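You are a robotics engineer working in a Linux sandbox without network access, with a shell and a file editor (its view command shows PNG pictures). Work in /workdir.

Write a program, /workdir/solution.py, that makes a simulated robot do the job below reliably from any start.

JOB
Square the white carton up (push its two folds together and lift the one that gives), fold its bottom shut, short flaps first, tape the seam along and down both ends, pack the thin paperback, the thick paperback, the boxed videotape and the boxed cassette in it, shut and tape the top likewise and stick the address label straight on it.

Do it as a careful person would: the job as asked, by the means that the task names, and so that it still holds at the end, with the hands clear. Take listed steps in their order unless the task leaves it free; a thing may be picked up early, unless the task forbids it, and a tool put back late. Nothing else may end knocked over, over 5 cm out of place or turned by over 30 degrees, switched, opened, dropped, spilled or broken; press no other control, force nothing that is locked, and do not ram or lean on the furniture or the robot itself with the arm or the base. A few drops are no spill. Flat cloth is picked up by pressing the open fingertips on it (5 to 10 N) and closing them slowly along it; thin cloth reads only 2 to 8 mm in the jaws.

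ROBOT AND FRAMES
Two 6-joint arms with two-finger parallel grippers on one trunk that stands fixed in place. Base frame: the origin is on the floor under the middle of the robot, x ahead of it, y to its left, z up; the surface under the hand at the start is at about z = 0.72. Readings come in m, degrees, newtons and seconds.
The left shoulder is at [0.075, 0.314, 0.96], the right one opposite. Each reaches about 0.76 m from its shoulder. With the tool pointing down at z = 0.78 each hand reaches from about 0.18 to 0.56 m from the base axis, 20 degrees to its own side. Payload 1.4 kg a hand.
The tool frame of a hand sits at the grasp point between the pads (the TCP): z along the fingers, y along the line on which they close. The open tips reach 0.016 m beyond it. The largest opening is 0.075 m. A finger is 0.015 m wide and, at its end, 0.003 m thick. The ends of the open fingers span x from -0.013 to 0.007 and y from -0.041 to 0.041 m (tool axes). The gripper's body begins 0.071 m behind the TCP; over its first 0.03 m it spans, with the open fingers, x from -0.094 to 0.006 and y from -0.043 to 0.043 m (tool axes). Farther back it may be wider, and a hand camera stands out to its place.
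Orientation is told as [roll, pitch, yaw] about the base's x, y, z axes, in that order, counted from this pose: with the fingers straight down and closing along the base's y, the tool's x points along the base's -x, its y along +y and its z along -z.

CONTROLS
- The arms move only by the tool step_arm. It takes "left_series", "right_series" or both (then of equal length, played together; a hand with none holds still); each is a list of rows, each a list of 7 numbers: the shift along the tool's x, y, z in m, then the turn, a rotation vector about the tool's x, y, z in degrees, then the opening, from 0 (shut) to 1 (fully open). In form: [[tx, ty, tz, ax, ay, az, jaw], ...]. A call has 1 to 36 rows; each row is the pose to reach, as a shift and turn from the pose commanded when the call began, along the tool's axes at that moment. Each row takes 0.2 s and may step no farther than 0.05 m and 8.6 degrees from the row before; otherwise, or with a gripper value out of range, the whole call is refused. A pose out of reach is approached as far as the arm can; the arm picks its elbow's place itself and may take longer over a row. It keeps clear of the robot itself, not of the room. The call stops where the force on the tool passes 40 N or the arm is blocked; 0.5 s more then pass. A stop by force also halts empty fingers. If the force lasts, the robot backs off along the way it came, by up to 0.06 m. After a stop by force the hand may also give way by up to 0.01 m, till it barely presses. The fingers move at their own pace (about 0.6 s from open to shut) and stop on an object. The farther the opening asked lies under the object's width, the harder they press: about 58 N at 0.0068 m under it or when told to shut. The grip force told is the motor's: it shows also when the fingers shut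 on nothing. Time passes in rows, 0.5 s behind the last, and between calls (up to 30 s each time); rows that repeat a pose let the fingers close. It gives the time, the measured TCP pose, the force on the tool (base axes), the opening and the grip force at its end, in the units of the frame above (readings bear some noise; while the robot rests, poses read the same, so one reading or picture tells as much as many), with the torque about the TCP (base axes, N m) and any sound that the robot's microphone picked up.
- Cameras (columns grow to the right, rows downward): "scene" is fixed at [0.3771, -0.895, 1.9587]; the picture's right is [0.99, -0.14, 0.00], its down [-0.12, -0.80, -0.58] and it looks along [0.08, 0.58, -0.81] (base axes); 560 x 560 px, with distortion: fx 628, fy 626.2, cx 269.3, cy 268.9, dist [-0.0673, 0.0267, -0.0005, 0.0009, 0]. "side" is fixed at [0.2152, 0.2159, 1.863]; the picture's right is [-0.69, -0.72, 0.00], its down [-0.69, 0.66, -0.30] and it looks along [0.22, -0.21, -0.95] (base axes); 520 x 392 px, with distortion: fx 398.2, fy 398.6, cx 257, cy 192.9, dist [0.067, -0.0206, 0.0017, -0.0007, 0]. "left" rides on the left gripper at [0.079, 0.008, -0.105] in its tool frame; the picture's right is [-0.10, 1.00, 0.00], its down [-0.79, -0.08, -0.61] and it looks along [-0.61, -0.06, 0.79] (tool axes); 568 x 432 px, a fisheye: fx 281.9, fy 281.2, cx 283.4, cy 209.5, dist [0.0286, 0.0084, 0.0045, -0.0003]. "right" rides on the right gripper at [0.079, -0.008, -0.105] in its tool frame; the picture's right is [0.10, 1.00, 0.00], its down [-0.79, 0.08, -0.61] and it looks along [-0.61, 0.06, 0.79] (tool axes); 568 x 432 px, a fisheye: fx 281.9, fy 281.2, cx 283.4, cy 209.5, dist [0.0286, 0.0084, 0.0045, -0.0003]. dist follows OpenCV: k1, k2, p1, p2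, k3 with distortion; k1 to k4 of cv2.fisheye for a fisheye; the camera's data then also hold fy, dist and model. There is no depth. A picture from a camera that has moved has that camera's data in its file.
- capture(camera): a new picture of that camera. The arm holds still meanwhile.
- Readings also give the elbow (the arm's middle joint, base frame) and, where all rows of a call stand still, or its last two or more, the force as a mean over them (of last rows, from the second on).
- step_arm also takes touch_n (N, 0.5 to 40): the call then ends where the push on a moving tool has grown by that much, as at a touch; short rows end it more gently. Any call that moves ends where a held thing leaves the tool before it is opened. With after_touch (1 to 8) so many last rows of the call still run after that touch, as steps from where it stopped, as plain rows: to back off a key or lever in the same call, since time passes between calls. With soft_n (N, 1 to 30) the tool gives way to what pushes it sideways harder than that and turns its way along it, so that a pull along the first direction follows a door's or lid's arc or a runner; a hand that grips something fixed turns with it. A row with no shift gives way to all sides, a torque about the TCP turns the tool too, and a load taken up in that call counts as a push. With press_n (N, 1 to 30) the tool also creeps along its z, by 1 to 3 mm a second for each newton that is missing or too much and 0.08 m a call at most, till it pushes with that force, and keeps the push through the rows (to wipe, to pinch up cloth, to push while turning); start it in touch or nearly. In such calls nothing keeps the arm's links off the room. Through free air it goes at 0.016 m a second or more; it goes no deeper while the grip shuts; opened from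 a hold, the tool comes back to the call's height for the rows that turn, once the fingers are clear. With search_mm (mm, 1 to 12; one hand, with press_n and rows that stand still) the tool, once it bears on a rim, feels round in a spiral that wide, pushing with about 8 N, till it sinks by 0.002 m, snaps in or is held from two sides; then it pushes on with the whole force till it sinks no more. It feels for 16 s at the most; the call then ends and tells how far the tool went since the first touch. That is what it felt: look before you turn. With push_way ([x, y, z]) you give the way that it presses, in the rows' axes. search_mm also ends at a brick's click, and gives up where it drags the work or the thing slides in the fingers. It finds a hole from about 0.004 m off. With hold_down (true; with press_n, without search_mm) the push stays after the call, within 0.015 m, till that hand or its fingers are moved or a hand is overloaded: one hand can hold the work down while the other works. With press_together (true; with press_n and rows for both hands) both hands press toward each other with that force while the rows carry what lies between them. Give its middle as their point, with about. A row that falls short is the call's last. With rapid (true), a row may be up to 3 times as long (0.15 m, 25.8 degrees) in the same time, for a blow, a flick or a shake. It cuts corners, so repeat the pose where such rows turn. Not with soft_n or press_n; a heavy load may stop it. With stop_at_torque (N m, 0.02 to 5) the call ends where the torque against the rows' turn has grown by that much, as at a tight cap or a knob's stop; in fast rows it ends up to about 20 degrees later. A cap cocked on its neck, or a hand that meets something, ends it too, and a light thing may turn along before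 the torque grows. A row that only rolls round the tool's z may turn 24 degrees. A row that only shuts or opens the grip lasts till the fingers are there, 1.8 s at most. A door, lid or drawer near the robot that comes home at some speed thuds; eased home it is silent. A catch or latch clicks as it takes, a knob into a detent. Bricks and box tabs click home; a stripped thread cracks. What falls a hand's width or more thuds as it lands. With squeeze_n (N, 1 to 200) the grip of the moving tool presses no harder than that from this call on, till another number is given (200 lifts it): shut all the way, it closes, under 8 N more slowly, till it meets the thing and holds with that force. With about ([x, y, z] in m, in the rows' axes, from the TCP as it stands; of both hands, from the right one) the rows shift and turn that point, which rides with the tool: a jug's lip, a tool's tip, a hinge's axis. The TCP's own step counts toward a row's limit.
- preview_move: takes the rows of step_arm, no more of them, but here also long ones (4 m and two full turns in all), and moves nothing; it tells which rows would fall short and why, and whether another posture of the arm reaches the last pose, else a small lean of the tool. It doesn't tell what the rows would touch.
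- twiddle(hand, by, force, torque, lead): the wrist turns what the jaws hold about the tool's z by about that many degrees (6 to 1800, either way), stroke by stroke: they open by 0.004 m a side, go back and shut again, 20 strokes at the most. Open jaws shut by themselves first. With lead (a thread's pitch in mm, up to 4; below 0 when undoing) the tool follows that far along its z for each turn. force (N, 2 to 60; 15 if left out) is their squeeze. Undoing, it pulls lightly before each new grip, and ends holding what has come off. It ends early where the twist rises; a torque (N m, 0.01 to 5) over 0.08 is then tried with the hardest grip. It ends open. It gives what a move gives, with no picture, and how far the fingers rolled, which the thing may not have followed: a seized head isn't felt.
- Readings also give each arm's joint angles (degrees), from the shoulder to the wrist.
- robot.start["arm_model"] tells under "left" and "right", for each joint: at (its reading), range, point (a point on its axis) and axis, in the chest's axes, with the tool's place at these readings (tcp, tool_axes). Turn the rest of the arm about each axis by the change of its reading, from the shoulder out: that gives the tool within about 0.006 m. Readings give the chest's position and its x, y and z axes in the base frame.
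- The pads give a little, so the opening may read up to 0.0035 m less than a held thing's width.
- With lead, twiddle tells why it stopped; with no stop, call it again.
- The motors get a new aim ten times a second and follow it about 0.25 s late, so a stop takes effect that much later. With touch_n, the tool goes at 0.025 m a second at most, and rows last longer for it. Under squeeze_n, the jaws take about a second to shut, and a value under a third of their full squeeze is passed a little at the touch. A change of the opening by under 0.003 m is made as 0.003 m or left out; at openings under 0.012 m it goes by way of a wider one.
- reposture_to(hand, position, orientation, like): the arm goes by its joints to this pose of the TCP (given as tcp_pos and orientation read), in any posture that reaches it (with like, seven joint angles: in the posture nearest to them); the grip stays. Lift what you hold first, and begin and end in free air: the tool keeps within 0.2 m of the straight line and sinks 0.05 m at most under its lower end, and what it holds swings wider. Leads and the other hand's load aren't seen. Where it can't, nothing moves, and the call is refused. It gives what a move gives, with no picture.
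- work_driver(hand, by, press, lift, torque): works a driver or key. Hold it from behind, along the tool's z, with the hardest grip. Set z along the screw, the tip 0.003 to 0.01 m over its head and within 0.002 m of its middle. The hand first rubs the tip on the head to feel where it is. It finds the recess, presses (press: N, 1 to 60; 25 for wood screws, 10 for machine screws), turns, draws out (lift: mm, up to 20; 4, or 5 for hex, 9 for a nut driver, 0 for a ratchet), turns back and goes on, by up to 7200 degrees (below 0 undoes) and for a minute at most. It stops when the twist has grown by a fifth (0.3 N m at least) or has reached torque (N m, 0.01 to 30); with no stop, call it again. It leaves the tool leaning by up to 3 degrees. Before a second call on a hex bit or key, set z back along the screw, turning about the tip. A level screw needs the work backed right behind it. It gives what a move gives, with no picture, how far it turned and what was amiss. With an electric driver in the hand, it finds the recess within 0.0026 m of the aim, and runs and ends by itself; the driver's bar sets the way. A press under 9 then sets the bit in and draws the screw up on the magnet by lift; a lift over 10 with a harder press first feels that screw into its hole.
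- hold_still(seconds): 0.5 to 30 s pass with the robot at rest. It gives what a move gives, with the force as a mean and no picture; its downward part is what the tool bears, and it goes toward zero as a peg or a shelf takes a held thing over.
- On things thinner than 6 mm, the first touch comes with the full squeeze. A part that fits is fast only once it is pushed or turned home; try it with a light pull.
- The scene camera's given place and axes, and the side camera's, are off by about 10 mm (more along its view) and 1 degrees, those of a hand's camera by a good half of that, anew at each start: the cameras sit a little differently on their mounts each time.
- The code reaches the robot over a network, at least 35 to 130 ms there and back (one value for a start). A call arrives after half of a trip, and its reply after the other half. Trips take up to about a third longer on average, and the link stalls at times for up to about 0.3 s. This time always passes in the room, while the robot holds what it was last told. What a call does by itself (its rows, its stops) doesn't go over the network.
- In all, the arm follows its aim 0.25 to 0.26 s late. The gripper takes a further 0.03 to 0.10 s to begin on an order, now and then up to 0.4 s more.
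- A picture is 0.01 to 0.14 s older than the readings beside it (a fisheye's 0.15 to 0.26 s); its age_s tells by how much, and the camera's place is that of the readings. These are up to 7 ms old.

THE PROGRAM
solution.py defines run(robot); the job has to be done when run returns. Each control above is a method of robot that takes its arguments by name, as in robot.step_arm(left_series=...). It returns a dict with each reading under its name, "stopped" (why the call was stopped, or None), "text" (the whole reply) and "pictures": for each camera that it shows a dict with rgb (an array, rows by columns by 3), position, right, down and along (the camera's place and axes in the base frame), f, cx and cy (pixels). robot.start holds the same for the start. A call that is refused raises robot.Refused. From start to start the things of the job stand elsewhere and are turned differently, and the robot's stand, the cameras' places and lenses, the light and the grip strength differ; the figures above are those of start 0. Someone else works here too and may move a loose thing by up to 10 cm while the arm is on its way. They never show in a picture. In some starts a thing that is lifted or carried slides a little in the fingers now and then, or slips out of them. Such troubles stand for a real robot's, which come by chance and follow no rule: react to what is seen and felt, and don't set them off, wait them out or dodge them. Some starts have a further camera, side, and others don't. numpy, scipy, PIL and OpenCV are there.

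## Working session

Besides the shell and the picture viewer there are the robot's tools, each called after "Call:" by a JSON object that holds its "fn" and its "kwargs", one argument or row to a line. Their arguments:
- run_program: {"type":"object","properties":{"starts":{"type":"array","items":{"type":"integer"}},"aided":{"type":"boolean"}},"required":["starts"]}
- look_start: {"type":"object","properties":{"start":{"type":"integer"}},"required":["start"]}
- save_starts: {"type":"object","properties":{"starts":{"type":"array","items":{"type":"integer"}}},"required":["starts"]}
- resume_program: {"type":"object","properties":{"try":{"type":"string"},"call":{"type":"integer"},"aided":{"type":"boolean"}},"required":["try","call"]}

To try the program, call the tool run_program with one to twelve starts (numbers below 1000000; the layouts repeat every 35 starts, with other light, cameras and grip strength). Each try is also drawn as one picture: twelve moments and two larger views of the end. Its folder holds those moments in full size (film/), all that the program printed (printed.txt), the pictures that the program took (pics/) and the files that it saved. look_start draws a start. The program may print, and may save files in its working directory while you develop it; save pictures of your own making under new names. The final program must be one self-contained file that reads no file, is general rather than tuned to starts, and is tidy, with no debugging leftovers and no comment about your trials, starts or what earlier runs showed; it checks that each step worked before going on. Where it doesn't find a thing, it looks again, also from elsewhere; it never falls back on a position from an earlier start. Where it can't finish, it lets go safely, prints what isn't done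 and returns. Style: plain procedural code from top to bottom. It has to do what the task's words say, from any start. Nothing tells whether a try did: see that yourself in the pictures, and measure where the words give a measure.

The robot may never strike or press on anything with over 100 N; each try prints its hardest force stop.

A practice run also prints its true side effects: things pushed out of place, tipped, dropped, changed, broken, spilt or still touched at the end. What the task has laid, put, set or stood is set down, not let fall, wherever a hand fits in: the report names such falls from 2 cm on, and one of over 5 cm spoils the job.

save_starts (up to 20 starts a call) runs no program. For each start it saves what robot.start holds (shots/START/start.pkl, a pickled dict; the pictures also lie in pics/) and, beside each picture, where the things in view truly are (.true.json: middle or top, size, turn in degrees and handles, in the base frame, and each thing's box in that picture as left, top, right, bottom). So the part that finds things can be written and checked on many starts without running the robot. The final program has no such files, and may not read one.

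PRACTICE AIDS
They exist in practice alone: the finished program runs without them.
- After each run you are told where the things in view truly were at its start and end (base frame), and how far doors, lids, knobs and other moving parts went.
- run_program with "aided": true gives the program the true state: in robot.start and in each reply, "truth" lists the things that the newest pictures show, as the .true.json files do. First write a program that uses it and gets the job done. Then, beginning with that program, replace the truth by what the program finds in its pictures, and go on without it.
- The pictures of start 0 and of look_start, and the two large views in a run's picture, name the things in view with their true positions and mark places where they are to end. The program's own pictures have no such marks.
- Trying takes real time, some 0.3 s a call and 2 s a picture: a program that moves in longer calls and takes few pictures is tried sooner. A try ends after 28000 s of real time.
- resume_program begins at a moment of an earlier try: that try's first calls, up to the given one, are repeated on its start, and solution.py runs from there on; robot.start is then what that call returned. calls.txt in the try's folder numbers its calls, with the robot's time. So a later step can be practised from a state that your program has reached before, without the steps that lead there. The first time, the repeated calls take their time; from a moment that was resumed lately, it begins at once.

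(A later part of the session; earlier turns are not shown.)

```bash
cd /workdir && ls -la solution.py tidy_137.py && wc -l solution.py && diff tidy_137.py solution.py; cp solution.py tidy_140.py
```

```text
-rw-r--r-- 1 agent agent 109808 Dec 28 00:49 solution.py
-rw-r--r-- 1 agent agent 109329 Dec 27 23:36 tidy_137.py
2367 solution.py
1519,1520c1519,1525
<     def way(angle, jaw=0.0, off=0.104):
<         return pinch(k, angle, lean, off, 0.058, jaw)
---
>     def way(angle, jaw=0.0):
>         return pinch(k, angle, lean, 0.104, 0.058, jaw)
> 
>     def before(angle, jaw):
>         """The way point off the flap's end, raised till the hand's camera is clear of the robot's stand."""
>         ways = [pinch(k, angle, lean, 0.173, up_by, jaw) for up_by in (0.058, 0.068, 0.078, 0.088)]
>         return max(ways, key=lambda w: min(gap(arm_balls("left", *w), S["room"]["trunk"]), 0.015))
1526c1531
<             go(left=[way(15), way(0), way(0, 0.5), way(0, 0.5), way(0, 0.5, 0.17)])
---
>             go(left=[way(15), way(0), way(0, 0.5), way(0, 0.5), before(0, 0.5)])
1530,1531c1535,1536
<         approach(left=way(S["carton"]["flaps"][0, k], 0.5, 0.17))
<     angle = take_flap("left", k, lambda a: (way(a, 0.5, 0.17), way(a, 0.5)), 200)
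---
>         approach(left=before(S["carton"]["flaps"][0, k], 0.5))
>     angle = take_flap("left", k, lambda a: (before(a, 0.5), way(a, 0.5)), 200)
1542c1547
<     go(left=[way(a) for a in (66, 55, 44)] + [way(44, 0.4)] * 2 + [way(44, 0.4, 0.175)])
---
>     go(left=[way(a) for a in (66, 55, 44)] + [way(44, 0.4)] * 2 + [before(44, 0.4)])
1806c1811,1812
<     """The least room that the right arm with the gun would have by a carton: to it, in its joints and to the left arm."""
---
>     """The least room by a carton: of the right arm with the gun to it, in its joints and to the left arm, and of the left
>     hand at the near flap to the robot's stand."""
1810c1816,1817
<     least = min(gap(taking, walls) - 0.012, gap(gun_balls(S["parking"]), walls))
---
>     creasing = arm_balls("left", *pinch(1, 0, 67, 0.104, 0.058, 0.5))
>     least = min(gap(taking, walls) - 0.012, gap(gun_balls(S["parking"]), walls), gap(creasing, S["room"]["trunk"]) + 0.012)
```

Call:
{"fn": "run_program", "kwargs": {
  "starts": [234,213,215,216,217,218,219,220,221,222,223,239]
}}

```text
start 234: the program ran to its end; ended at 1191 s after 769 calls; force stops 0; side effects: none; picture: runs/140_start234/film.png
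truly, at the start (base frame, m): white carton middle [0.515, 0.162, 0.722], turned -71.0 degrees; thin paperback middle [0.615, 0.389, 0.782], turned 113.0 degrees; white carton inside top [0.46, 0.143, 0.798], turned -71.0 degrees; thick paperback middle [0.593, 0.44, 0.783], turned 113.0 degrees; boxed videotape middle [0.57, 0.495, 0.78], turned 113.0 degrees; boxed cassette middle [0.549, 0.543, 0.763], turned 113.0 degrees; address label middle [0.455, -0.408, 0.803], turned -88.0 degrees; white carton back bottom flap middle [0.466, -0.013, 0.731], turned to 0.0 degrees (shut 90.0, open 0.0); white carton front bottom flap middle [0.418, 0.129, 0.722], turned to 0.0 degrees (shut 90.0, open 0.0); white carton left bottom flap middle [0.411, 0.164, 0.728], turned to 0.0 degrees (shut 90.0, open 0.0); white carton left wall middle [0.503, 0.195, 0.728], turned to 2.0 degrees (shut 90.0, open 0.0); white carton back wall middle [0.562, 0.019, 0.731], turned to 178.0 degrees (shut 90.0, open 0.0); white carton left top flap middle [0.596, 0.226, 0.728], turned to 0.0 degrees (shut 90.0, open 0.0)
truly, at the end (base frame, m): white carton middle [0.527, -0.034, 0.785], turned -95.0 degrees; address label middle [0.435, -0.024, 0.85], turned -4.0 degrees; white carton right top flap middle [0.444, -0.101, 0.844], turned to 89.8 degrees (shut 90.0, open 0.0); white carton back top flap middle [0.412, -0.025, 0.848], turned to 90.1 degrees (shut 90.0, open 0.0); white carton left top flap middle [0.457, 0.046, 0.844], turned to 89.8 degrees (shut 90.0, open 0.0); white carton right wall middle [0.441, -0.139, 0.785], turned to 89.5 degrees (shut 90.0, open 0.0); white carton left wall middle [0.46, 0.084, 0.785], turned to 89.5 degrees (shut 90.0, open 0.0); white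 carton back wall middle [0.374, -0.022, 0.785], turned to 90.5 degrees (shut 90.0, open 0.0); white carton front top flap middle [0.489, -0.03, 0.848], turned to 90.1 degrees (shut 90.0, open 0.0); blue tape gun middle [0.508, -0.266, 0.757], turned 3.0 degrees; label feeder middle [0.481, -0.407, 0.765], turned -88.0 degrees; taping board middle [0.518, -0.338, 0.724], turned -88.0 degrees
truly, parts that move: white carton back bottom flap turns from 90 (shut) to 0 (open) degrees: 0 at the start, -20 to 90.3 on the way, 90 at the end; white carton front bottom flap turns from 90 (shut) to 0 (open) degrees: 0 at the start, -5.9 to 90.3 on the way, 90 at the end; white carton left bottom flap turns from 90 (shut) to 0 (open) degrees: 0 at the start, -0.6 to 108.3 on the way, 89.7 at the end; white carton left wall turns from 90 (shut) to 0 (open) degrees: 2 at the start, 2 to 135 on the way, 89.5 at the end; white carton back wall turns from 90 (shut) to 0 (open) degrees: 178 at the start, 45 to 178 on the way, 90.5 at the end; white carton left top flap turns from 90 (shut) to 0 (open) degrees: 0 at the start, 0 to 94.1 on the way, 89.8 at the end; white carton right bottom flap turns from 90 (shut) to 0 (open) degrees: -0 at the start, -0 to 120.3 on the way, 89.7 at the end; white carton right wall turns from 90 (shut) to 0 (open) degrees: 2 at the start, 2 to 135 on the way, 89.5 at the end
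The carton is packed, taped and labelled.

start 213: the program ran to its end; ended at 1146 s after 731 calls; force stops 0; side effects: none; picture: runs/140_start213/film.png
truly, at the start (base frame, m): white carton middle [0.452, -0.087, 0.722], turned -86.0 degrees; thin paperback middle [0.428, 0.308, 0.782], turned -31.0 degrees; white carton inside top [0.395, -0.092, 0.798], turned -86.0 degrees; thick paperback middle [0.476, 0.28, 0.783], turned -31.0 degrees; boxed videotape middle [0.527, 0.249, 0.78], turned -31.0 degrees; boxed cassette middle [0.573, 0.223, 0.763], turned -31.0 degrees; address label middle [0.419, -0.56, 0.803], turned -85.0 degrees; white carton front bottom flap middle [0.351, -0.095, 0.722], turned to 0.0 degrees (shut 90.0, open 0.0); white carton left bottom flap middle [0.352, -0.06, 0.728], turned to 0.0 degrees (shut 90.0, open 0.0); white carton back bottom flap middle [0.362, -0.245, 0.731], turned to 0.0 degrees (shut 90.0, open 0.0); white carton left wall middle [0.449, -0.052, 0.728], turned to 2.0 degrees (shut 90.0, open 0.0); white carton back wall middle [0.463, -0.237, 0.731], turned to 178.0 degrees (shut 90.0, open 0.0); white carton left top flap middle [0.546, -0.045, 0.728], turned to 0.0 degrees (shut 90.0, open 0.0); white carton front top flap middle [0.553, -0.08, 0.722], turned to 0.0 degrees (shut 90.0, open 0.0); white carton back top flap middle [0.564, -0.229, 0.731], turned to 0.0 degrees (shut 90.0, open 0.0); order rack middle [0.5, 0.265, 0.735], turned -31.0 degrees
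truly, at the end (base frame, m): white carton middle [0.5, -0.032, 0.785], turned -96.0 degrees; address label middle [0.4, -0.028, 0.85], turned -6.0 degrees; white carton right top flap middle [0.415, -0.098, 0.844], turned to 89.8 degrees (shut 90.0, open 0.0); white carton left top flap middle [0.431, 0.049, 0.844], turned to 89.8 degrees (shut 90.0, open 0.0); white carton right wall middle [0.412, -0.136, 0.785], turned to 89.4 degrees (shut 90.0, open 0.0); white carton back top flap middle [0.385, -0.021, 0.848], turned to 90.2 degrees (shut 90.0, open 0.0); white carton left wall middle [0.434, 0.087, 0.785], turned to 89.4 degrees (shut 90.0, open 0.0); white carton front top flap middle [0.462, -0.028, 0.848], turned to 90.1 degrees (shut 90.0, open 0.0); white carton back wall middle [0.347, -0.017, 0.785], turned to 90.6 degrees (shut 90.0, open 0.0); order rack middle [0.501, 0.265, 0.735], turned -31.0 degrees; blue tape gun middle [0.455, -0.413, 0.757], turned 8.0 degrees; taping board middle [0.478, -0.487, 0.724], turned -85.0 degrees; label feeder middle [0.445, -0.558, 0.765], turned -85.0 degrees
truly, parts that move: white carton front bottom flap turns from 90 (shut) to 0 (open) degrees: 0 at the start, -1.4 to 90.3 on the way, 90.1 at the end; white carton left bottom flap turns from 90 (shut) to 0 (open) degrees: 0 at the start, -0.3 to 104.7 on the way, 89.7 at the end; white carton back bottom flap turns from 90 (shut) to 0 (open) degrees: 0 at the start, -11.5 to 90.3 on the way, 89.9 at the end; white carton left wall turns from 90 (shut) to 0 (open) degrees: 2 at the start, 2 to 135.1 on the way, 89.4 at the end; white carton back wall turns from 90 (shut) to 0 (open) degrees: 178 at the start, 45 to 178 on the way, 90.6 at the end; white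 carton left top flap turns from 90 (shut) to 0 (open) degrees: 0 at the start, 0 to 94.1 on the way, 89.8 at the end; white carton front top flap turns from 90 (shut) to 0 (open) degrees: 0 at the start, -9.4 to 90.3 on the way, 90.1 at the end; white carton back top flap turns from 90 (shut) to 0 (open) degrees: 0 at the start, -0.8 to 90.3 on the way, 90.2 at the end
The carton is packed, taped and labelled.

start 215: the program ran to its end; ended at 1261 s after 795 calls; force stops 1, the hardest at 40 N; side effects: none; picture: runs/140_start215/film.png
truly, at the start (base frame, m): white carton middle [0.428, 0.072, 0.722], turned -99.0 degrees; thin paperback middle [0.488, 0.433, 0.782], turned -137.0 degrees; white carton inside top [0.372, 0.08, 0.798], turned -99.0 degrees; thick paperback middle [0.447, 0.395, 0.783], turned -137.0 degrees; boxed videotape middle [0.404, 0.354, 0.78], turned -137.0 degrees; boxed cassette middle [0.365, 0.318, 0.763], turned -137.0 degrees; address label middle [0.346, -0.41, 0.803], turned -90.0 degrees; white carton back bottom flap middle [0.306, -0.061, 0.731], turned to 0.0 degrees (shut 90.0, open 0.0); white carton back wall middle [0.406, -0.077, 0.731], turned to 178.0 degrees (shut 90.0, open 0.0); white carton front bottom flap middle [0.328, 0.087, 0.722], turned to 0.0 degrees (shut 90.0, open 0.0); white carton left bottom flap middle [0.337, 0.121, 0.728], turned to 0.0 degrees (shut 90.0, open 0.0); white carton left wall middle [0.434, 0.106, 0.728], turned to 2.0 degrees (shut 90.0, open 0.0); white carton back top flap middle [0.506, -0.092, 0.731], turned to 0.0 degrees (shut 90.0, open 0.0); blue tape gun middle [0.408, -0.268, 0.757], turned 2.0 degrees; white carton front top flap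 middle [0.529, 0.056, 0.722], turned to 0.0 degrees (shut 90.0, open 0.0); white carton left top flap middle [0.53, 0.092, 0.728], turned to 0.0 degrees (shut 90.0, open 0.0)
truly, at the end (base frame, m): white carton middle [0.496, -0.038, 0.785], turned -98.0 degrees; address label middle [0.397, -0.033, 0.85], turned -8.0 degrees; white carton right top flap middle [0.41, -0.101, 0.844], turned to 89.8 degrees (shut 90.0, open 0.0); white carton back top flap middle [0.382, -0.023, 0.848], turned to 90.1 degrees (shut 90.0, open 0.0); white carton right wall middle [0.405, -0.139, 0.785], turned to 89.8 degrees (shut 90.0, open 0.0); white carton left top flap middle [0.43, 0.045, 0.844], turned to 89.8 degrees (shut 90.0, open 0.0); white carton front top flap middle [0.459, -0.033, 0.848], turned to 90.1 degrees (shut 90.0, open 0.0); white carton left wall middle [0.435, 0.083, 0.785], turned to 89.8 degrees (shut 90.0, open 0.0); white carton back wall middle [0.344, -0.018, 0.785], turned to 90.2 degrees (shut 90.0, open 0.0); blue tape gun middle [0.41, -0.269, 0.757], turned 1.0 degrees; label feeder middle [0.372, -0.412, 0.765], turned -86.0 degrees; taping board middle [0.412, -0.341, 0.724], turned -90.0 degrees; order rack middle [0.427, 0.376, 0.735], turned -137.0 degrees
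truly, parts that move: white carton back bottom flap turns from 90 (shut) to 0 (open) degrees: 0 at the start, -16.3 to 90.3 on the way, 90 at the end; white carton back wall turns from 90 (shut) to 0 (open) degrees: 178 at the start, 45 to 178 on the way, 90.2 at the end; white carton front bottom flap turns from 90 (shut) to 0 (open) degrees: 0 at the start, -2.8 to 90.3 on the way, 90 at the end; white carton left bottom flap turns from 90 (shut) to 0 (open) degrees: 0 at the start, 0 to 104.5 on the way, 89.7 at the end; white carton left wall turns from 90 (shut) to 0 (open) degrees: 2 at the start, 2 to 135 on the way, 89.8 at the end; white carton back top flap turns from 90 (shut) to 0 (open) degrees: 0 at the start, -1.1 to 90.3 on the way, 90.1 at the end; white carton front top flap turns from 90 (shut) to 0 (open) degrees: 0 at the start, -10.4 to 90.3 on the way, 90.1 at the end; white carton left top flap turns from 90 (shut) to 0 (open) degrees: 0 at the start, 0 to 94.1 on the way, 89.8 at the end
The carton is packed, taped and labelled.

start 216: the program ran to its end; ended at 1211 s after 773 calls; force stops 0; side effects: none; picture: runs/140_start216/film.png
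truly, at the start (base frame, m): white carton middle [0.381, 0.2, 0.722], turned 13.0 degrees; thin paperback middle [0.46, 0.446, 0.782], turned 126.0 degrees; white carton inside top [0.393, 0.144, 0.798], turned 13.0 degrees; thick paperback middle [0.427, 0.491, 0.783], turned 126.0 degrees; boxed videotape middle [0.392, 0.539, 0.78], turned 126.0 degrees; boxed cassette middle [0.361, 0.581, 0.763], turned 126.0 degrees; address label middle [0.381, -0.376, 0.803], turned -79.0 degrees; white carton left bottom flap middle [0.368, 0.097, 0.728], turned to 0.0 degrees (shut 90.0, open 0.0); white carton front bottom flap middle [0.403, 0.101, 0.722], turned to 0.0 degrees (shut 90.0, open 0.0); white carton left wall middle [0.347, 0.193, 0.728], turned to 2.0 degrees (shut 90.0, open 0.0); blue tape gun middle [0.415, -0.224, 0.757], turned 13.0 degrees; white carton left top flap middle [0.326, 0.288, 0.728], turned to 0.0 degrees (shut 90.0, open 0.0); white carton back bottom flap middle [0.549, 0.134, 0.731], turned to 0.0 degrees (shut 90.0, open 0.0); white carton front top flap middle [0.359, 0.299, 0.722], turned to 0.0 degrees (shut 90.0, open 0.0); order rack middle [0.411, 0.513, 0.735], turned 126.0 degrees; white carton back wall middle [0.527, 0.233, 0.731], turned to 178.0 degrees (shut 90.0, open 0.0)
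truly, at the end (base frame, m): white carton middle [0.489, 0.006, 0.785], turned -91.0 degrees; address label middle [0.392, 0.014, 0.85], turned -3.0 degrees; white carton left top flap middle [0.414, 0.082, 0.844], turned to 89.9 degrees (shut 90.0, open 0.0); white carton right top flap middle [0.411, -0.066, 0.844], turned to 89.9 degrees (shut 90.0, open 0.0); white carton back top flap middle [0.374, 0.009, 0.848], turned to 90.2 degrees (shut 90.0, open 0.0); white carton left wall middle [0.415, 0.12, 0.785], turned to 89.8 degrees (shut 90.0, open 0.0); white carton right wall middle [0.41, -0.104, 0.785], turned to 89.8 degrees (shut 90.0, open 0.0); blue tape gun middle [0.414, -0.225, 0.757], turned 14.0 degrees; white carton front top flap middle [0.451, 0.007, 0.848], turned to 90.1 degrees (shut 90.0, open 0.0); white carton back wall middle [0.336, 0.01, 0.785], turned to 90.2 degrees (shut 90.0, open 0.0); label feeder middle [0.407, -0.371, 0.765], turned -79.0 degrees; taping board middle [0.431, -0.296, 0.724], turned -79.0 degrees; order rack middle [0.411, 0.513, 0.735], turned 126.0 degrees
truly, parts that move: white carton left bottom flap turns from 90 (shut) to 0 (open) degrees: 0 at the start, 0 to 105.7 on the way, 89.7 at the end; white carton front bottom flap turns from 90 (shut) to 0 (open) degrees: 0 at the start, -2.3 to 90.3 on the way, 90.1 at the end; white carton left wall turns from 90 (shut) to 0 (open) degrees: 2 at the start, 2 to 135 on the way, 89.8 at the end; white carton left top flap turns from 90 (shut) to 0 (open) degrees: 0 at the start, 0 to 94.1 on the way, 89.9 at the end; white carton back bottom flap turns from 90 (shut) to 0 (open) degrees: 0 at the start, -21.2 to 90.3 on the way, 90 at the end; white carton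 front top flap turns from 90 (shut) to 0 (open) degrees: 0 at the start, -12.5 to 90.3 on the way, 90.1 at the end; white carton back wall turns from 90 (shut) to 0 (open) degrees: 178 at the start, 45 to 178 on the way, 90.2 at the end; white carton back top flap turns from 90 (shut) to 0 (open) degrees: 0 at the start, -0.8 to 90.3 on the way, 90.2 at the end
The carton is packed, taped and labelled.

start 217: the program ran to its end; ended at 1134 s after 753 calls; force stops 0; side effects: none; picture: runs/140_start217/film.png
truly, at the start (base frame, m): white carton middle [0.507, 0.041, 0.722], turned -103.0 degrees; thin paperback middle [0.629, 0.469, 0.782], turned -113.0 degrees; white carton inside top [0.452, 0.053, 0.798], turned -103.0 degrees; thick paperback middle [0.607, 0.417, 0.783], turned -113.0 degrees; boxed videotape middle [0.584, 0.362, 0.78], turned -113.0 degrees; boxed cassette middle [0.563, 0.314, 0.763], turned -113.0 degrees; address label middle [0.457, -0.455, 0.803], turned -86.0 degrees; white carton back bottom flap middle [0.375, -0.083, 0.731], turned to 0.0 degrees (shut 90.0, open 0.0); white carton right bottom flap middle [0.371, -0.118, 0.724], turned to -0.0 degrees (shut 90.0, open 0.0); white carton front bottom flap middle [0.409, 0.063, 0.722], turned to 0.0 degrees (shut 90.0, open 0.0); white carton left bottom flap middle [0.42, 0.097, 0.728], turned to 0.0 degrees (shut 90.0, open 0.0); white carton back wall middle [0.474, -0.105, 0.731], turned to 178.0 degrees (shut 90.0, open 0.0); white carton right wall middle [0.466, -0.14, 0.724], turned to 2.0 degrees (shut 90.0, open 0.0); white carton left wall middle [0.515, 0.075, 0.728], turned to 2.0 degrees (shut 90.0, open 0.0); white carton back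 top flap middle [0.573, -0.128, 0.731], turned to 0.0 degrees (shut 90.0, open 0.0); white carton front top flap middle [0.606, 0.018, 0.722], turned to 0.0 degrees (shut 90.0, open 0.0)
truly, at the end (base frame, m): white carton middle [0.51, -0.026, 0.785], turned -92.0 degrees; address label middle [0.417, -0.02, 0.85], turned -3.0 degrees; white carton right top flap middle [0.43, -0.096, 0.844], turned to 89.9 degrees (shut 90.0, open 0.0); white carton back top flap middle [0.395, -0.021, 0.848], turned to 90.2 degrees (shut 90.0, open 0.0); white carton left top flap middle [0.437, 0.051, 0.844], turned to 89.9 degrees (shut 90.0, open 0.0); white carton right wall middle [0.429, -0.134, 0.785], turned to 89.8 degrees (shut 90.0, open 0.0); white carton left wall middle [0.438, 0.089, 0.785], turned to 89.8 degrees (shut 90.0, open 0.0); white carton back wall middle [0.357, -0.019, 0.785], turned to 90.2 degrees (shut 90.0, open 0.0); white carton front top flap middle [0.472, -0.024, 0.848], turned to 90.1 degrees (shut 90.0, open 0.0); blue tape gun middle [0.509, -0.312, 0.757], turned 5.0 degrees; label feeder middle [0.483, -0.453, 0.765], turned -86.0 degrees; taping board middle [0.518, -0.383, 0.724], turned -86.0 degrees; order rack middle [0.593, 0.388, 0.735], turned -112.0 degrees
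truly, parts that move: white carton back bottom flap turns from 90 (shut) to 0 (open) degrees: 0 at the start, -15.5 to 90.3 on the way, 90 at the end; white carton right bottom flap turns from 90 (shut) to 0 (open) degrees: -0 at the start, -0 to 116.8 on the way, 89.7 at the end; white carton front bottom flap turns from 90 (shut) to 0 (open) degrees: 0 at the start, -2.1 to 90.3 on the way, 90.1 at the end; white carton left bottom flap turns from 90 (shut) to 0 (open) degrees: 0 at the start, 0 to 105.3 on the way, 89.7 at the end; white carton back wall turns from 90 (shut) to 0 (open) degrees: 178 at the start, 45 to 178 on the way, 90.2 at the end; white carton right wall turns from 90 (shut) to 0 (open) degrees: 2 at the start, 2 to 135.1 on the way, 89.8 at the end; white carton left wall turns from 90 (shut) to 0 (open) degrees: 2 at the start, 2 to 135.1 on the way, 89.8 at the end; white carton back top flap turns from 90 (shut) to 0 (open) degrees: 0 at the start, -1.9 to 90.3 on the way, 90.2 at the end
The carton is packed, taped and labelled.

start 218: the program ran to its end; ended at 1585 s after 989 calls; force stops 0; side effects: none; picture: runs/140_start218/film.png
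truly, at the start (base frame, m): white carton middle [0.406, 0.115, 0.722], turned -94.0 degrees; thin paperback middle [0.517, 0.347, 0.782], turned 143.0 degrees; white carton inside top [0.349, 0.119, 0.798], turned -94.0 degrees; thick paperback middle [0.472, 0.381, 0.783], turned 143.0 degrees; boxed videotape middle [0.424, 0.416, 0.78], turned 143.0 degrees; boxed cassette middle [0.382, 0.448, 0.763], turned 143.0 degrees; address label middle [0.395, -0.394, 0.803], turned -92.0 degrees; white carton back bottom flap middle [0.295, -0.028, 0.731], turned to 0.0 degrees (shut 90.0, open 0.0); white carton right bottom flap middle [0.297, -0.063, 0.724], turned to -0.0 degrees (shut 90.0, open 0.0); white carton back wall middle [0.397, -0.035, 0.731], turned to 178.0 degrees (shut 90.0, open 0.0); white carton front bottom flap middle [0.305, 0.122, 0.722], turned to 0.0 degrees (shut 90.0, open 0.0); white carton right wall middle [0.394, -0.07, 0.724], turned to 2.0 degrees (shut 90.0, open 0.0); white carton left bottom flap middle [0.311, 0.156, 0.728], turned to 0.0 degrees (shut 90.0, open 0.0); white carton left wall middle [0.409, 0.15, 0.728], turned to 2.0 degrees (shut 90.0, open 0.0); white carton back top flap middle [0.498, -0.041, 0.731], turned to 0.0 degrees (shut 90.0, open 0.0); white carton right top flap middle [0.492, -0.076, 0.724], turned to -0.0 degrees (shut 90.0, open 0.0)
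truly, at the end (base frame, m): white carton middle [0.496, -0.038, 0.785], turned -91.0 degrees; address label middle [0.397, -0.035, 0.85], turned -1.0 degrees; white carton right top flap middle [0.418, -0.111, 0.844], turned to 89.8 degrees (shut 90.0, open 0.0); white carton back top flap middle [0.381, -0.037, 0.848], turned to 90.1 degrees (shut 90.0, open 0.0); white carton right wall middle [0.418, -0.149, 0.785], turned to 89.8 degrees (shut 90.0, open 0.0); white carton left top flap middle [0.42, 0.036, 0.844], turned to 89.8 degrees (shut 90.0, open 0.0); white carton front top flap middle [0.458, -0.037, 0.848], turned to 90.1 degrees (shut 90.0, open 0.0); white carton left wall middle [0.42, 0.075, 0.785], turned to 89.8 degrees (shut 90.0, open 0.0); white carton back wall middle [0.342, -0.036, 0.785], turned to 90.2 degrees (shut 90.0, open 0.0); blue tape gun middle [0.463, -0.257, 0.757], turned -2.0 degrees; label feeder middle [0.42, -0.395, 0.765], turned -92.0 degrees; taping board middle [0.462, -0.328, 0.724], turned -92.0 degrees; order rack middle [0.45, 0.397, 0.735], turned 143.0 degrees
truly, parts that move: white carton back bottom flap turns from 90 (shut) to 0 (open) degrees: 0 at the start, -12.7 to 90.3 on the way, 90 at the end; white carton right bottom flap turns from 90 (shut) to 0 (open) degrees: -0 at the start, -0 to 120.7 on the way, 89.7 at the end; white carton back wall turns from 90 (shut) to 0 (open) degrees: 178 at the start, 45 to 178 on the way, 90.2 at the end; white carton front bottom flap turns from 90 (shut) to 0 (open) degrees: 0 at the start, -2.9 to 90.3 on the way, 90 at the end; white carton right wall turns from 90 (shut) to 0 (open) degrees: 2 at the start, 2 to 135 on the way, 89.8 at the end; white carton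 left bottom flap turns from 90 (shut) to 0 (open) degrees: 0 at the start, 0 to 106.8 on the way, 89.7 at the end; white carton left wall turns from 90 (shut) to 0 (open) degrees: 2 at the start, 2 to 135 on the way, 89.8 at the end; white carton back top flap turns from 90 (shut) to 0 (open) degrees: 0 at the start, -1.3 to 90.3 on the way, 90.1 at the end
The carton is packed, taped and labelled.

start 219: the program ran to its end; ended at 1178 s after 750 calls; force stops 0; side effects: none; picture: runs/140_start219/film.png
truly, at the start (base frame, m): white carton middle [0.495, 0.045, 0.722], turned -90.0 degrees; thin paperback middle [0.639, 0.417, 0.782], turned -132.0 degrees; white carton inside top [0.437, 0.045, 0.798], turned -90.0 degrees; thick paperback middle [0.601, 0.375, 0.783], turned -132.0 degrees; boxed videotape middle [0.561, 0.331, 0.78], turned -132.0 degrees; boxed cassette middle [0.525, 0.292, 0.763], turned -132.0 degrees; address label middle [0.445, -0.448, 0.803], turned -90.0 degrees; white carton back bottom flap middle [0.393, -0.105, 0.731], turned to 0.0 degrees (shut 90.0, open 0.0); white carton front bottom flap middle [0.393, 0.045, 0.722], turned to 0.0 degrees (shut 90.0, open 0.0); white carton right bottom flap middle [0.397, -0.14, 0.724], turned to -0.0 degrees (shut 90.0, open 0.0); white carton left bottom flap middle [0.397, 0.08, 0.728], turned to 0.0 degrees (shut 90.0, open 0.0); white carton back wall middle [0.494, -0.105, 0.731], turned to 178.0 degrees (shut 90.0, open 0.0); white carton right wall middle [0.494, -0.14, 0.724], turned to 2.0 degrees (shut 90.0, open 0.0); white carton left wall middle [0.495, 0.08, 0.728], turned to 2.0 degrees (shut 90.0, open 0.0); white carton back top flap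 middle [0.596, -0.105, 0.731], turned to 0.0 degrees (shut 90.0, open 0.0); white carton front top flap middle [0.596, 0.045, 0.722], turned to 0.0 degrees (shut 90.0, open 0.0)
truly, at the end (base frame, m): white carton middle [0.515, -0.045, 0.785], turned -94.0 degrees; address label middle [0.421, -0.037, 0.85], turned -5.0 degrees; white carton right top flap middle [0.434, -0.114, 0.844], turned to 89.9 degrees (shut 90.0, open 0.0); white carton back top flap middle [0.4, -0.038, 0.848], turned to 90.2 degrees (shut 90.0, open 0.0); white carton right wall middle [0.431, -0.152, 0.785], turned to 89.8 degrees (shut 90.0, open 0.0); white carton left top flap middle [0.444, 0.033, 0.844], turned to 89.9 degrees (shut 90.0, open 0.0); white carton back wall middle [0.362, -0.035, 0.785], turned to 90.2 degrees (shut 90.0, open 0.0); white carton front top flap middle [0.477, -0.043, 0.848], turned to 90.1 degrees (shut 90.0, open 0.0); white carton left wall middle [0.446, 0.071, 0.785], turned to 89.8 degrees (shut 90.0, open 0.0); blue tape gun middle [0.505, -0.305, 0.757], turned 2.0 degrees; label feeder middle [0.471, -0.448, 0.765], turned -90.0 degrees; taping board middle [0.51, -0.38, 0.724], turned -90.0 degrees; order rack middle [0.579, 0.35, 0.735], turned -132.0 degrees
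truly, parts that move: white carton back bottom flap turns from 90 (shut) to 0 (open) degrees: 0 at the start, -15.3 to 90.3 on the way, 90 at the end; white carton front bottom flap turns from 90 (shut) to 0 (open) degrees: 0 at the start, -3.5 to 90.3 on the way, 90 at the end; white carton right bottom flap turns from 90 (shut) to 0 (open) degrees: -0 at the start, -0 to 115.9 on the way, 89.7 at the end; white carton left bottom flap turns from 90 (shut) to 0 (open) degrees: 0 at the start, 0 to 106.1 on the way, 89.7 at the end; white carton back wall turns from 90 (shut) to 0 (open) degrees: 178 at the start, 45 to 178 on the way, 90.2 at the end; white carton right wall turns from 90 (shut) to 0 (open) degrees: 2 at the start, 2 to 135 on the way, 89.8 at the end; white carton left wall turns from 90 (shut) to 0 (open) degrees: 2 at the start, 2 to 135 on the way, 89.8 at the end; white carton back top flap turns from 90 (shut) to 0 (open) degrees: 0 at the start, -0.1 to 90.3 on the way, 90.2 at the end
The carton is packed, taped and labelled.

start 220: the program ran to its end; ended at 1053 s after 707 calls; force stops 0; side effects: none; picture: runs/140_start220/film.png
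truly, at the start (base frame, m): white carton middle [0.428, 0.04, 0.722], turned -74.0 degrees; thin paperback middle [0.43, 0.245, 0.782], turned 103.0 degrees; white carton inside top [0.373, 0.024, 0.798], turned -74.0 degrees; thick paperback middle [0.417, 0.299, 0.783], turned 103.0 degrees; boxed videotape middle [0.403, 0.357, 0.78], turned 103.0 degrees; boxed cassette middle [0.391, 0.409, 0.763], turned 103.0 degrees; address label middle [0.387, -0.458, 0.803], turned -89.0 degrees; label feeder middle [0.413, -0.458, 0.765], turned -89.0 degrees; taping board middle [0.45, -0.389, 0.724], turned -89.0 degrees; blue tape gun middle [0.448, -0.315, 0.757], turned 3.0 degrees; order rack middle [0.41, 0.327, 0.735], turned 103.0 degrees; white carton right bottom flap middle [0.385, -0.165, 0.724], turned to -0.0 degrees (shut 90.0, open 0.0); white carton back bottom flap middle [0.372, -0.132, 0.731], turned to 0.0 degrees (shut 90.0, open 0.0); white carton right wall middle [0.479, -0.138, 0.724], turned to 2.0 degrees (shut 90.0, open 0.0); white carton back wall middle [0.469, -0.104, 0.731], turned to 178.0 degrees (shut 90.0, open 0.0)
truly, at the end (base frame, m): white carton middle [0.494, -0.035, 0.785], turned -93.0 degrees; address label middle [0.397, -0.03, 0.85], turned -3.0 degrees; white carton right top flap middle [0.414, -0.105, 0.844], turned to 89.9 degrees (shut 90.0, open 0.0); white carton back top flap middle [0.379, -0.03, 0.848], turned to 90.2 degrees (shut 90.0, open 0.0); white carton right wall middle [0.412, -0.143, 0.785], turned to 89.8 degrees (shut 90.0, open 0.0); white carton left top flap middle [0.422, 0.042, 0.844], turned to 89.9 degrees (shut 90.0, open 0.0); white carton front top flap middle [0.456, -0.033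, 0.848], turned to 90.1 degrees (shut 90.0, open 0.0); white carton left wall middle [0.423, 0.08, 0.785], turned to 89.8 degrees (shut 90.0, open 0.0); white carton back wall middle [0.341, -0.028, 0.785], turned to 90.2 degrees (shut 90.0, open 0.0); blue tape gun middle [0.446, -0.316, 0.757], turned 3.0 degrees; order rack middle [0.41, 0.327, 0.735], turned 103.0 degrees; taping board middle [0.451, -0.389, 0.724], turned -89.0 degrees; label feeder middle [0.413, -0.458, 0.765], turned -89.0 degrees
truly, parts that move: white carton right bottom flap turns from 90 (shut) to 0 (open) degrees: -0 at the start, -0.6 to 121.4 on the way, 89.7 at the end; white carton back bottom flap turns from 90 (shut) to 0 (open) degrees: 0 at the start, -18 to 90.3 on the way, 90 at the end; white carton right wall turns from 90 (shut) to 0 (open) degrees: 2 at the start, 2 to 135 on the way, 89.8 at the end; white carton back wall turns from 90 (shut) to 0 (open) degrees: 178 at the start, 45 to 178 on the way, 90.2 at the end; white carton right top flap turns from 90 (shut) to 0 (open) degrees: -0 at the start, -3.1 to 94.1 on the way, 89.9 at the end; white carton left bottom flap turns from 90 (shut) to 0 (open) degrees: 0 at the start, -0.1 to 104 on the way, 89.7 at the end; white carton front bottom flap turns from 90 (shut) to 0 (open) degrees: 0 at the start, -1.5 to 90.3 on the way, 90.1 at the end; white carton left wall turns from 90 (shut) to 0 (open) degrees: 2 at the start, 2 to 135 on the way, 89.8 at the end
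The carton is packed, taped and labelled.

start 221: the program ran to its end; ended at 1095 s after 722 calls; force stops 0; side effects: none; picture: runs/140_start221/film.png
truly, at the start (base frame, m): white carton middle [0.448, 0.067, 0.722], turned -54.0 degrees; thin paperback middle [0.423, 0.429, 0.782], turned -76.0 degrees; white carton inside top [0.402, 0.034, 0.798], turned -54.0 degrees; thick paperback middle [0.436, 0.375, 0.783], turned -76.0 degrees; boxed videotape middle [0.451, 0.317, 0.78], turned -76.0 degrees; boxed cassette middle [0.463, 0.265, 0.763], turned -76.0 degrees; address label middle [0.436, -0.452, 0.803], turned -84.0 degrees; white carton left bottom flap middle [0.349, 0.038, 0.728], turned to 0.0 degrees (shut 90.0, open 0.0); white carton front bottom flap middle [0.366, 0.007, 0.722], turned to 0.0 degrees (shut 90.0, open 0.0); white carton back bottom flap middle [0.455, -0.113, 0.731], turned to 0.0 degrees (shut 90.0, open 0.0); white carton left wall middle [0.427, 0.096, 0.728], turned to 2.0 degrees (shut 90.0, open 0.0); white carton back wall middle [0.537, -0.053, 0.731], turned to 178.0 degrees (shut 90.0, open 0.0); order rack middle [0.443, 0.347, 0.735], turned -76.0 degrees; blue tape gun middle [0.484, -0.304, 0.757], turned 8.0 degrees; white carton left top flap middle [0.505, 0.154, 0.728], turned to 0.0 degrees (shut 90.0, open 0.0); white carton front top flap middle [0.529, 0.128, 0.722], turned to 0.0 degrees (shut 90.0, open 0.0)
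truly, at the end (base frame, m): white carton middle [0.499, -0.04, 0.785], turned -95.0 degrees; address label middle [0.404, -0.032, 0.85], turned -4.0 degrees; white carton right top flap middle [0.415, -0.106, 0.844], turned to 89.9 degrees (shut 90.0, open 0.0); white carton back top flap middle [0.384, -0.029, 0.848], turned to 90.2 degrees (shut 90.0, open 0.0); white carton left top flap middle [0.429, 0.04, 0.844], turned to 89.9 degrees (shut 90.0, open 0.0); white carton right wall middle [0.412, -0.144, 0.785], turned to 89.8 degrees (shut 90.0, open 0.0); white carton left wall middle [0.433, 0.078, 0.785], turned to 89.8 degrees (shut 90.0, open 0.0); white carton front top flap middle [0.461, -0.036, 0.848], turned to 90.1 degrees (shut 90.0, open 0.0); white carton back wall middle [0.346, -0.026, 0.785], turned to 90.2 degrees (shut 90.0, open 0.0); blue tape gun middle [0.48, -0.306, 0.757], turned 7.0 degrees; order rack middle [0.443, 0.347, 0.735], turned -76.0 degrees; label feeder middle [0.462, -0.449, 0.765], turned -84.0 degrees; taping board middle [0.494, -0.377, 0.724], turned -84.0 degrees
truly, parts that move: white carton left bottom flap turns from 90 (shut) to 0 (open) degrees: 0 at the start, 0 to 106.6 on the way, 89.7 at the end; white carton front bottom flap turns from 90 (shut) to 0 (open) degrees: 0 at the start, -1.5 to 90.3 on the way, 90.1 at the end; white carton back bottom flap turns from 90 (shut) to 0 (open) degrees: 0 at the start, -19.6 to 90.3 on the way, 90 at the end; white carton left wall turns from 90 (shut) to 0 (open) degrees: 2 at the start, 2 to 135.1 on the way, 89.8 at the end; white carton back wall turns from 90 (shut) to 0 (open) degrees: 178 at the start, 45 to 178 on the way, 90.2 at the end; white carton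 left top flap turns from 90 (shut) to 0 (open) degrees: 0 at the start, 0 to 94.1 on the way, 89.9 at the end; white carton front top flap turns from 90 (shut) to 0 (open) degrees: 0 at the start, -10.7 to 90.3 on the way, 90.1 at the end; white carton right bottom flap turns from 90 (shut) to 0 (open) degrees: -0 at the start, -0.2 to 125.1 on the way, 89.7 at the end
The carton is packed, taped and labelled.

start 222: the program ran to its end; ended at 1137 s after 721 calls; force stops 0; side effects: none; picture: runs/140_start222/film.png
truly, at the start (base frame, m): white carton middle [0.495, 0.045, 0.722], turned -90.0 degrees; thin paperback middle [0.573, 0.428, 0.782], turned -94.0 degrees; white carton inside top [0.437, 0.045, 0.798], turned -90.0 degrees; thick paperback middle [0.569, 0.372, 0.783], turned -94.0 degrees; boxed videotape middle [0.565, 0.312, 0.78], turned -94.0 degrees; boxed cassette middle [0.562, 0.259, 0.763], turned -94.0 degrees; address label middle [0.445, -0.448, 0.803], turned -90.0 degrees; white carton back bottom flap middle [0.393, -0.105, 0.731], turned to 0.0 degrees (shut 90.0, open 0.0); white carton right bottom flap middle [0.397, -0.14, 0.724], turned to -0.0 degrees (shut 90.0, open 0.0); white carton front bottom flap middle [0.393, 0.045, 0.722], turned to 0.0 degrees (shut 90.0, open 0.0); white carton left bottom flap middle [0.397, 0.08, 0.728], turned to 0.0 degrees (shut 90.0, open 0.0); white carton back wall middle [0.494, -0.105, 0.731], turned to 178.0 degrees (shut 90.0, open 0.0); white carton right wall middle [0.494, -0.14, 0.724], turned to 2.0 degrees (shut 90.0, open 0.0); white carton left wall middle [0.495, 0.08, 0.728], turned to 2.0 degrees (shut 90.0, open 0.0); blue tape gun middle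 [0.508, -0.306, 0.757], turned 2.0 degrees; white carton back top flap middle [0.596, -0.105, 0.731], turned to 0.0 degrees (shut 90.0, open 0.0)
truly, at the end (base frame, m): white carton middle [0.517, -0.029, 0.785], turned -93.0 degrees; address label middle [0.417, -0.026, 0.85], turned -4.0 degrees; white carton right top flap middle [0.436, -0.098, 0.844], turned to 89.9 degrees (shut 90.0, open 0.0); white carton back top flap middle [0.402, -0.022, 0.848], turned to 90.2 degrees (shut 90.0, open 0.0); white carton left top flap middle [0.445, 0.049, 0.844], turned to 89.9 degrees (shut 90.0, open 0.0); white carton right wall middle [0.434, -0.136, 0.785], turned to 89.9 degrees (shut 90.0, open 0.0); white carton left wall middle [0.447, 0.087, 0.785], turned to 89.9 degrees (shut 90.0, open 0.0); white carton back wall middle [0.364, -0.02, 0.785], turned to 90.1 degrees (shut 90.0, open 0.0); white carton front top flap middle [0.479, -0.027, 0.848], turned to 90.1 degrees (shut 90.0, open 0.0); blue tape gun middle [0.504, -0.308, 0.757], turned 2.0 degrees; label feeder middle [0.471, -0.448, 0.765], turned -90.0 degrees; taping board middle [0.51, -0.38, 0.724], turned -90.0 degrees; order rack middle [0.567, 0.344, 0.735], turned -94.0 degrees
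truly, parts that move: white carton back bottom flap turns from 90 (shut) to 0 (open) degrees: 0 at the start, -13.8 to 90.3 on the way, 90 at the end; white carton right bottom flap turns from 90 (shut) to 0 (open) degrees: -0 at the start, -0.5 to 120.1 on the way, 89.7 at the end; white carton front bottom flap turns from 90 (shut) to 0 (open) degrees: 0 at the start, -4.4 to 90.3 on the way, 90 at the end; white carton left bottom flap turns from 90 (shut) to 0 (open) degrees: 0 at the start, -2 to 105.5 on the way, 89.7 at the end; white carton back wall turns from 90 (shut) to 0 (open) degrees: 178 at the start, 45 to 178 on the way, 90.1 at the end; white carton right wall turns from 90 (shut) to 0 (open) degrees: 2 at the start, 2 to 135.1 on the way, 89.9 at the end; white carton left wall turns from 90 (shut) to 0 (open) degrees: 2 at the start, 2 to 135.1 on the way, 89.9 at the end; white carton back top flap turns from 90 (shut) to 0 (open) degrees: 0 at the start, -1.4 to 90.3 on the way, 90.2 at the end
The carton is packed, taped and labelled.

start 223: the program ran to its end; ended at 1356 s after 863 calls; force stops 0; side effects: none; picture: runs/140_start223/film.png
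truly, at the start (base frame, m): white carton middle [0.506, 0.174, 0.722], turned -64.0 degrees; thin paperback middle [0.318, 0.458, 0.782], turned -13.0 degrees; white carton inside top [0.455, 0.15, 0.798], turned -64.0 degrees; thick paperback middle [0.373, 0.445, 0.783], turned -13.0 degrees; boxed videotape middle [0.431, 0.432, 0.78], turned -13.0 degrees; boxed cassette middle [0.482, 0.42, 0.763], turned -13.0 degrees; address label middle [0.424, -0.37, 0.803], turned -88.0 degrees; label feeder middle [0.45, -0.369, 0.765], turned -88.0 degrees; taping board middle [0.487, -0.3, 0.724], turned -88.0 degrees; blue tape gun middle [0.483, -0.226, 0.757], turned 4.0 degrees; white carton right bottom flap middle [0.499, -0.035, 0.724], turned to -0.0 degrees (shut 90.0, open 0.0); white carton back bottom flap middle [0.48, -0.005, 0.731], turned to 0.0 degrees (shut 90.0, open 0.0); order rack middle [0.4, 0.439, 0.735], turned -13.0 degrees; white carton back wall middle [0.571, 0.039, 0.731], turned to 178.0 degrees (shut 90.0, open 0.0); orange t-shirt middle [0.791, -0.402, 0.752], its own corners (two of the hem, then the upper outer ends) [[0.795, -0.481, 0.721], [0.787, -0.409, 0.721], [0.889, -0.353, 0.721], [0.714, -0.457, 0.721]], the middle of its top edge [0.813, -0.318, 0.725], 20% lying open
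truly, at the end (base frame, m): white carton middle [0.505, -0.016, 0.785], turned -91.0 degrees; address label middle [0.41, -0.013, 0.85], turned -2.0 degrees; white carton right top flap middle [0.427, -0.088, 0.844], turned to 89.9 degrees (shut 90.0, open 0.0); white carton left top flap middle [0.429, 0.059, 0.844], turned to 89.9 degrees (shut 90.0, open 0.0); white carton back top flap middle [0.389, -0.014, 0.848], turned to 90.2 degrees (shut 90.0, open 0.0); white carton right wall middle [0.427, -0.126, 0.785], turned to 89.9 degrees (shut 90.0, open 0.0); white carton left wall middle [0.429, 0.097, 0.785], turned to 89.9 degrees (shut 90.0, open 0.0); white carton front top flap middle [0.467, -0.015, 0.848], turned to 90.1 degrees (shut 90.0, open 0.0); white carton back wall middle [0.351, -0.014, 0.785], turned to 90.1 degrees (shut 90.0, open 0.0); blue tape gun middle [0.484, -0.227, 0.757], turned 3.0 degrees; label feeder middle [0.45, -0.369, 0.765], turned -88.0 degrees; taping board middle [0.487, -0.3, 0.724], turned -88.0 degrees; order rack middle [0.402, 0.439, 0.735], turned -13.0 degrees
truly, parts that move: white carton right bottom flap turns from 90 (shut) to 0 (open) degrees: -0 at the start, -0.7 to 120 on the way, 89.7 at the end; white carton back bottom flap turns from 90 (shut) to 0 (open) degrees: 0 at the start, -10.8 to 90.3 on the way, 89.9 at the end; white carton back wall turns from 90 (shut) to 0 (open) degrees: 178 at the start, 45 to 178 on the way, 90.1 at the end; white carton left bottom flap turns from 90 (shut) to 0 (open) degrees: 0 at the start, -0.3 to 103.6 on the way, 89.7 at the end; white carton front bottom flap turns from 90 (shut) to 0 (open) degrees: 0 at the start, -3.9 to 90.3 on the way, 90 at the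 end; white carton left wall turns from 90 (shut) to 0 (open) degrees: 2 at the start, 2 to 135 on the way, 89.9 at the end; white carton left top flap turns from 90 (shut) to 0 (open) degrees: 0 at the start, -0.2 to 94.1 on the way, 89.9 at the end; white carton front top flap turns from 90 (shut) to 0 (open) degrees: 0 at the start, -9.1 to 90.3 on the way, 90.1 at the end
The carton is packed, taped and labelled.

start 239: the program ran to its end; ended at 1248 s after 759 calls; force stops 0; side effects: none; picture: runs/140_start239/film.png
truly, at the start (base frame, m): white carton middle [0.435, 0.138, 0.722], turned -62.0 degrees; thin paperback middle [0.309, 0.381, 0.782], turned 11.0 degrees; white carton inside top [0.385, 0.112, 0.798], turned -62.0 degrees; thick paperback middle [0.364, 0.392, 0.783], turned 11.0 degrees; boxed videotape middle [0.422, 0.403, 0.78], turned 11.0 degrees; boxed cassette middle [0.474, 0.413, 0.763], turned 11.0 degrees; address label middle [0.391, -0.41, 0.803], turned -90.0 degrees; label feeder middle [0.417, -0.41, 0.765], turned -90.0 degrees; taping board middle [0.456, -0.342, 0.724], turned -90.0 degrees; blue tape gun middle [0.455, -0.268, 0.757], turned 2.0 degrees; order rack middle [0.391, 0.397, 0.735], turned 11.0 degrees; white carton right bottom flap middle [0.435, -0.071, 0.724], turned to -0.0 degrees (shut 90.0, open 0.0); white carton back bottom flap middle [0.416, -0.042, 0.731], turned to 0.0 degrees (shut 90.0, open 0.0)
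truly, at the end (base frame, m): white carton middle [0.485, -0.034, 0.785], turned -83.0 degrees; address label middle [0.389, -0.044, 0.85], turned 7.0 degrees; white carton right top flap middle [0.418, -0.117, 0.844], turned to 89.8 degrees (shut 90.0, open 0.0); white carton back top flap middle [0.37, -0.049, 0.848], turned to 90.2 degrees (shut 90.0, open 0.0); white carton left top flap middle [0.399, 0.029, 0.844], turned to 89.8 degrees (shut 90.0, open 0.0); white carton right wall middle [0.422, -0.155, 0.785], turned to 89.8 degrees (shut 90.0, open 0.0); white carton back wall middle [0.332, -0.053, 0.785], turned to 90.2 degrees (shut 90.0, open 0.0); white carton left wall middle [0.394, 0.067, 0.785], turned to 89.8 degrees (shut 90.0, open 0.0); white carton front top flap middle [0.447, -0.039, 0.848], turned to 90.1 degrees (shut 90.0, open 0.0); blue tape gun middle [0.453, -0.27, 0.757], turned 0.0 degrees; label feeder middle [0.416, -0.41, 0.765], turned -90.0 degrees; taping board middle [0.456, -0.342, 0.724], turned -90.0 degrees; order rack middle [0.391, 0.397, 0.735], turned 11.0 degrees
truly, parts that move: white carton right bottom flap turns from 90 (shut) to 0 (open) degrees: -0 at the start, -1.5 to 119.5 on the way, 89.7 at the end; white carton back bottom flap turns from 90 (shut) to 0 (open) degrees: 0 at the start, -26 to 90.3 on the way, 90 at the end; white carton left bottom flap turns from 90 (shut) to 0 (open) degrees: 0 at the start, 0 to 104.9 on the way, 89.7 at the end; white carton front bottom flap turns from 90 (shut) to 0 (open) degrees: 0 at the start, -3.3 to 90.3 on the way, 90 at the end; white carton left wall turns from 90 (shut) to 0 (open) degrees: 2 at the start, 2 to 135 on the way, 89.8 at the end; white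 carton back wall turns from 90 (shut) to 0 (open) degrees: 178 at the start, 45 to 178 on the way, 90.2 at the end; white carton left top flap turns from 90 (shut) to 0 (open) degrees: 0 at the start, 0 to 94 on the way, 89.8 at the end; white carton front top flap turns from 90 (shut) to 0 (open) degrees: 0 at the start, -10.9 to 90.3 on the way, 90.1 at the end
The carton is packed, taped and labelled.
```

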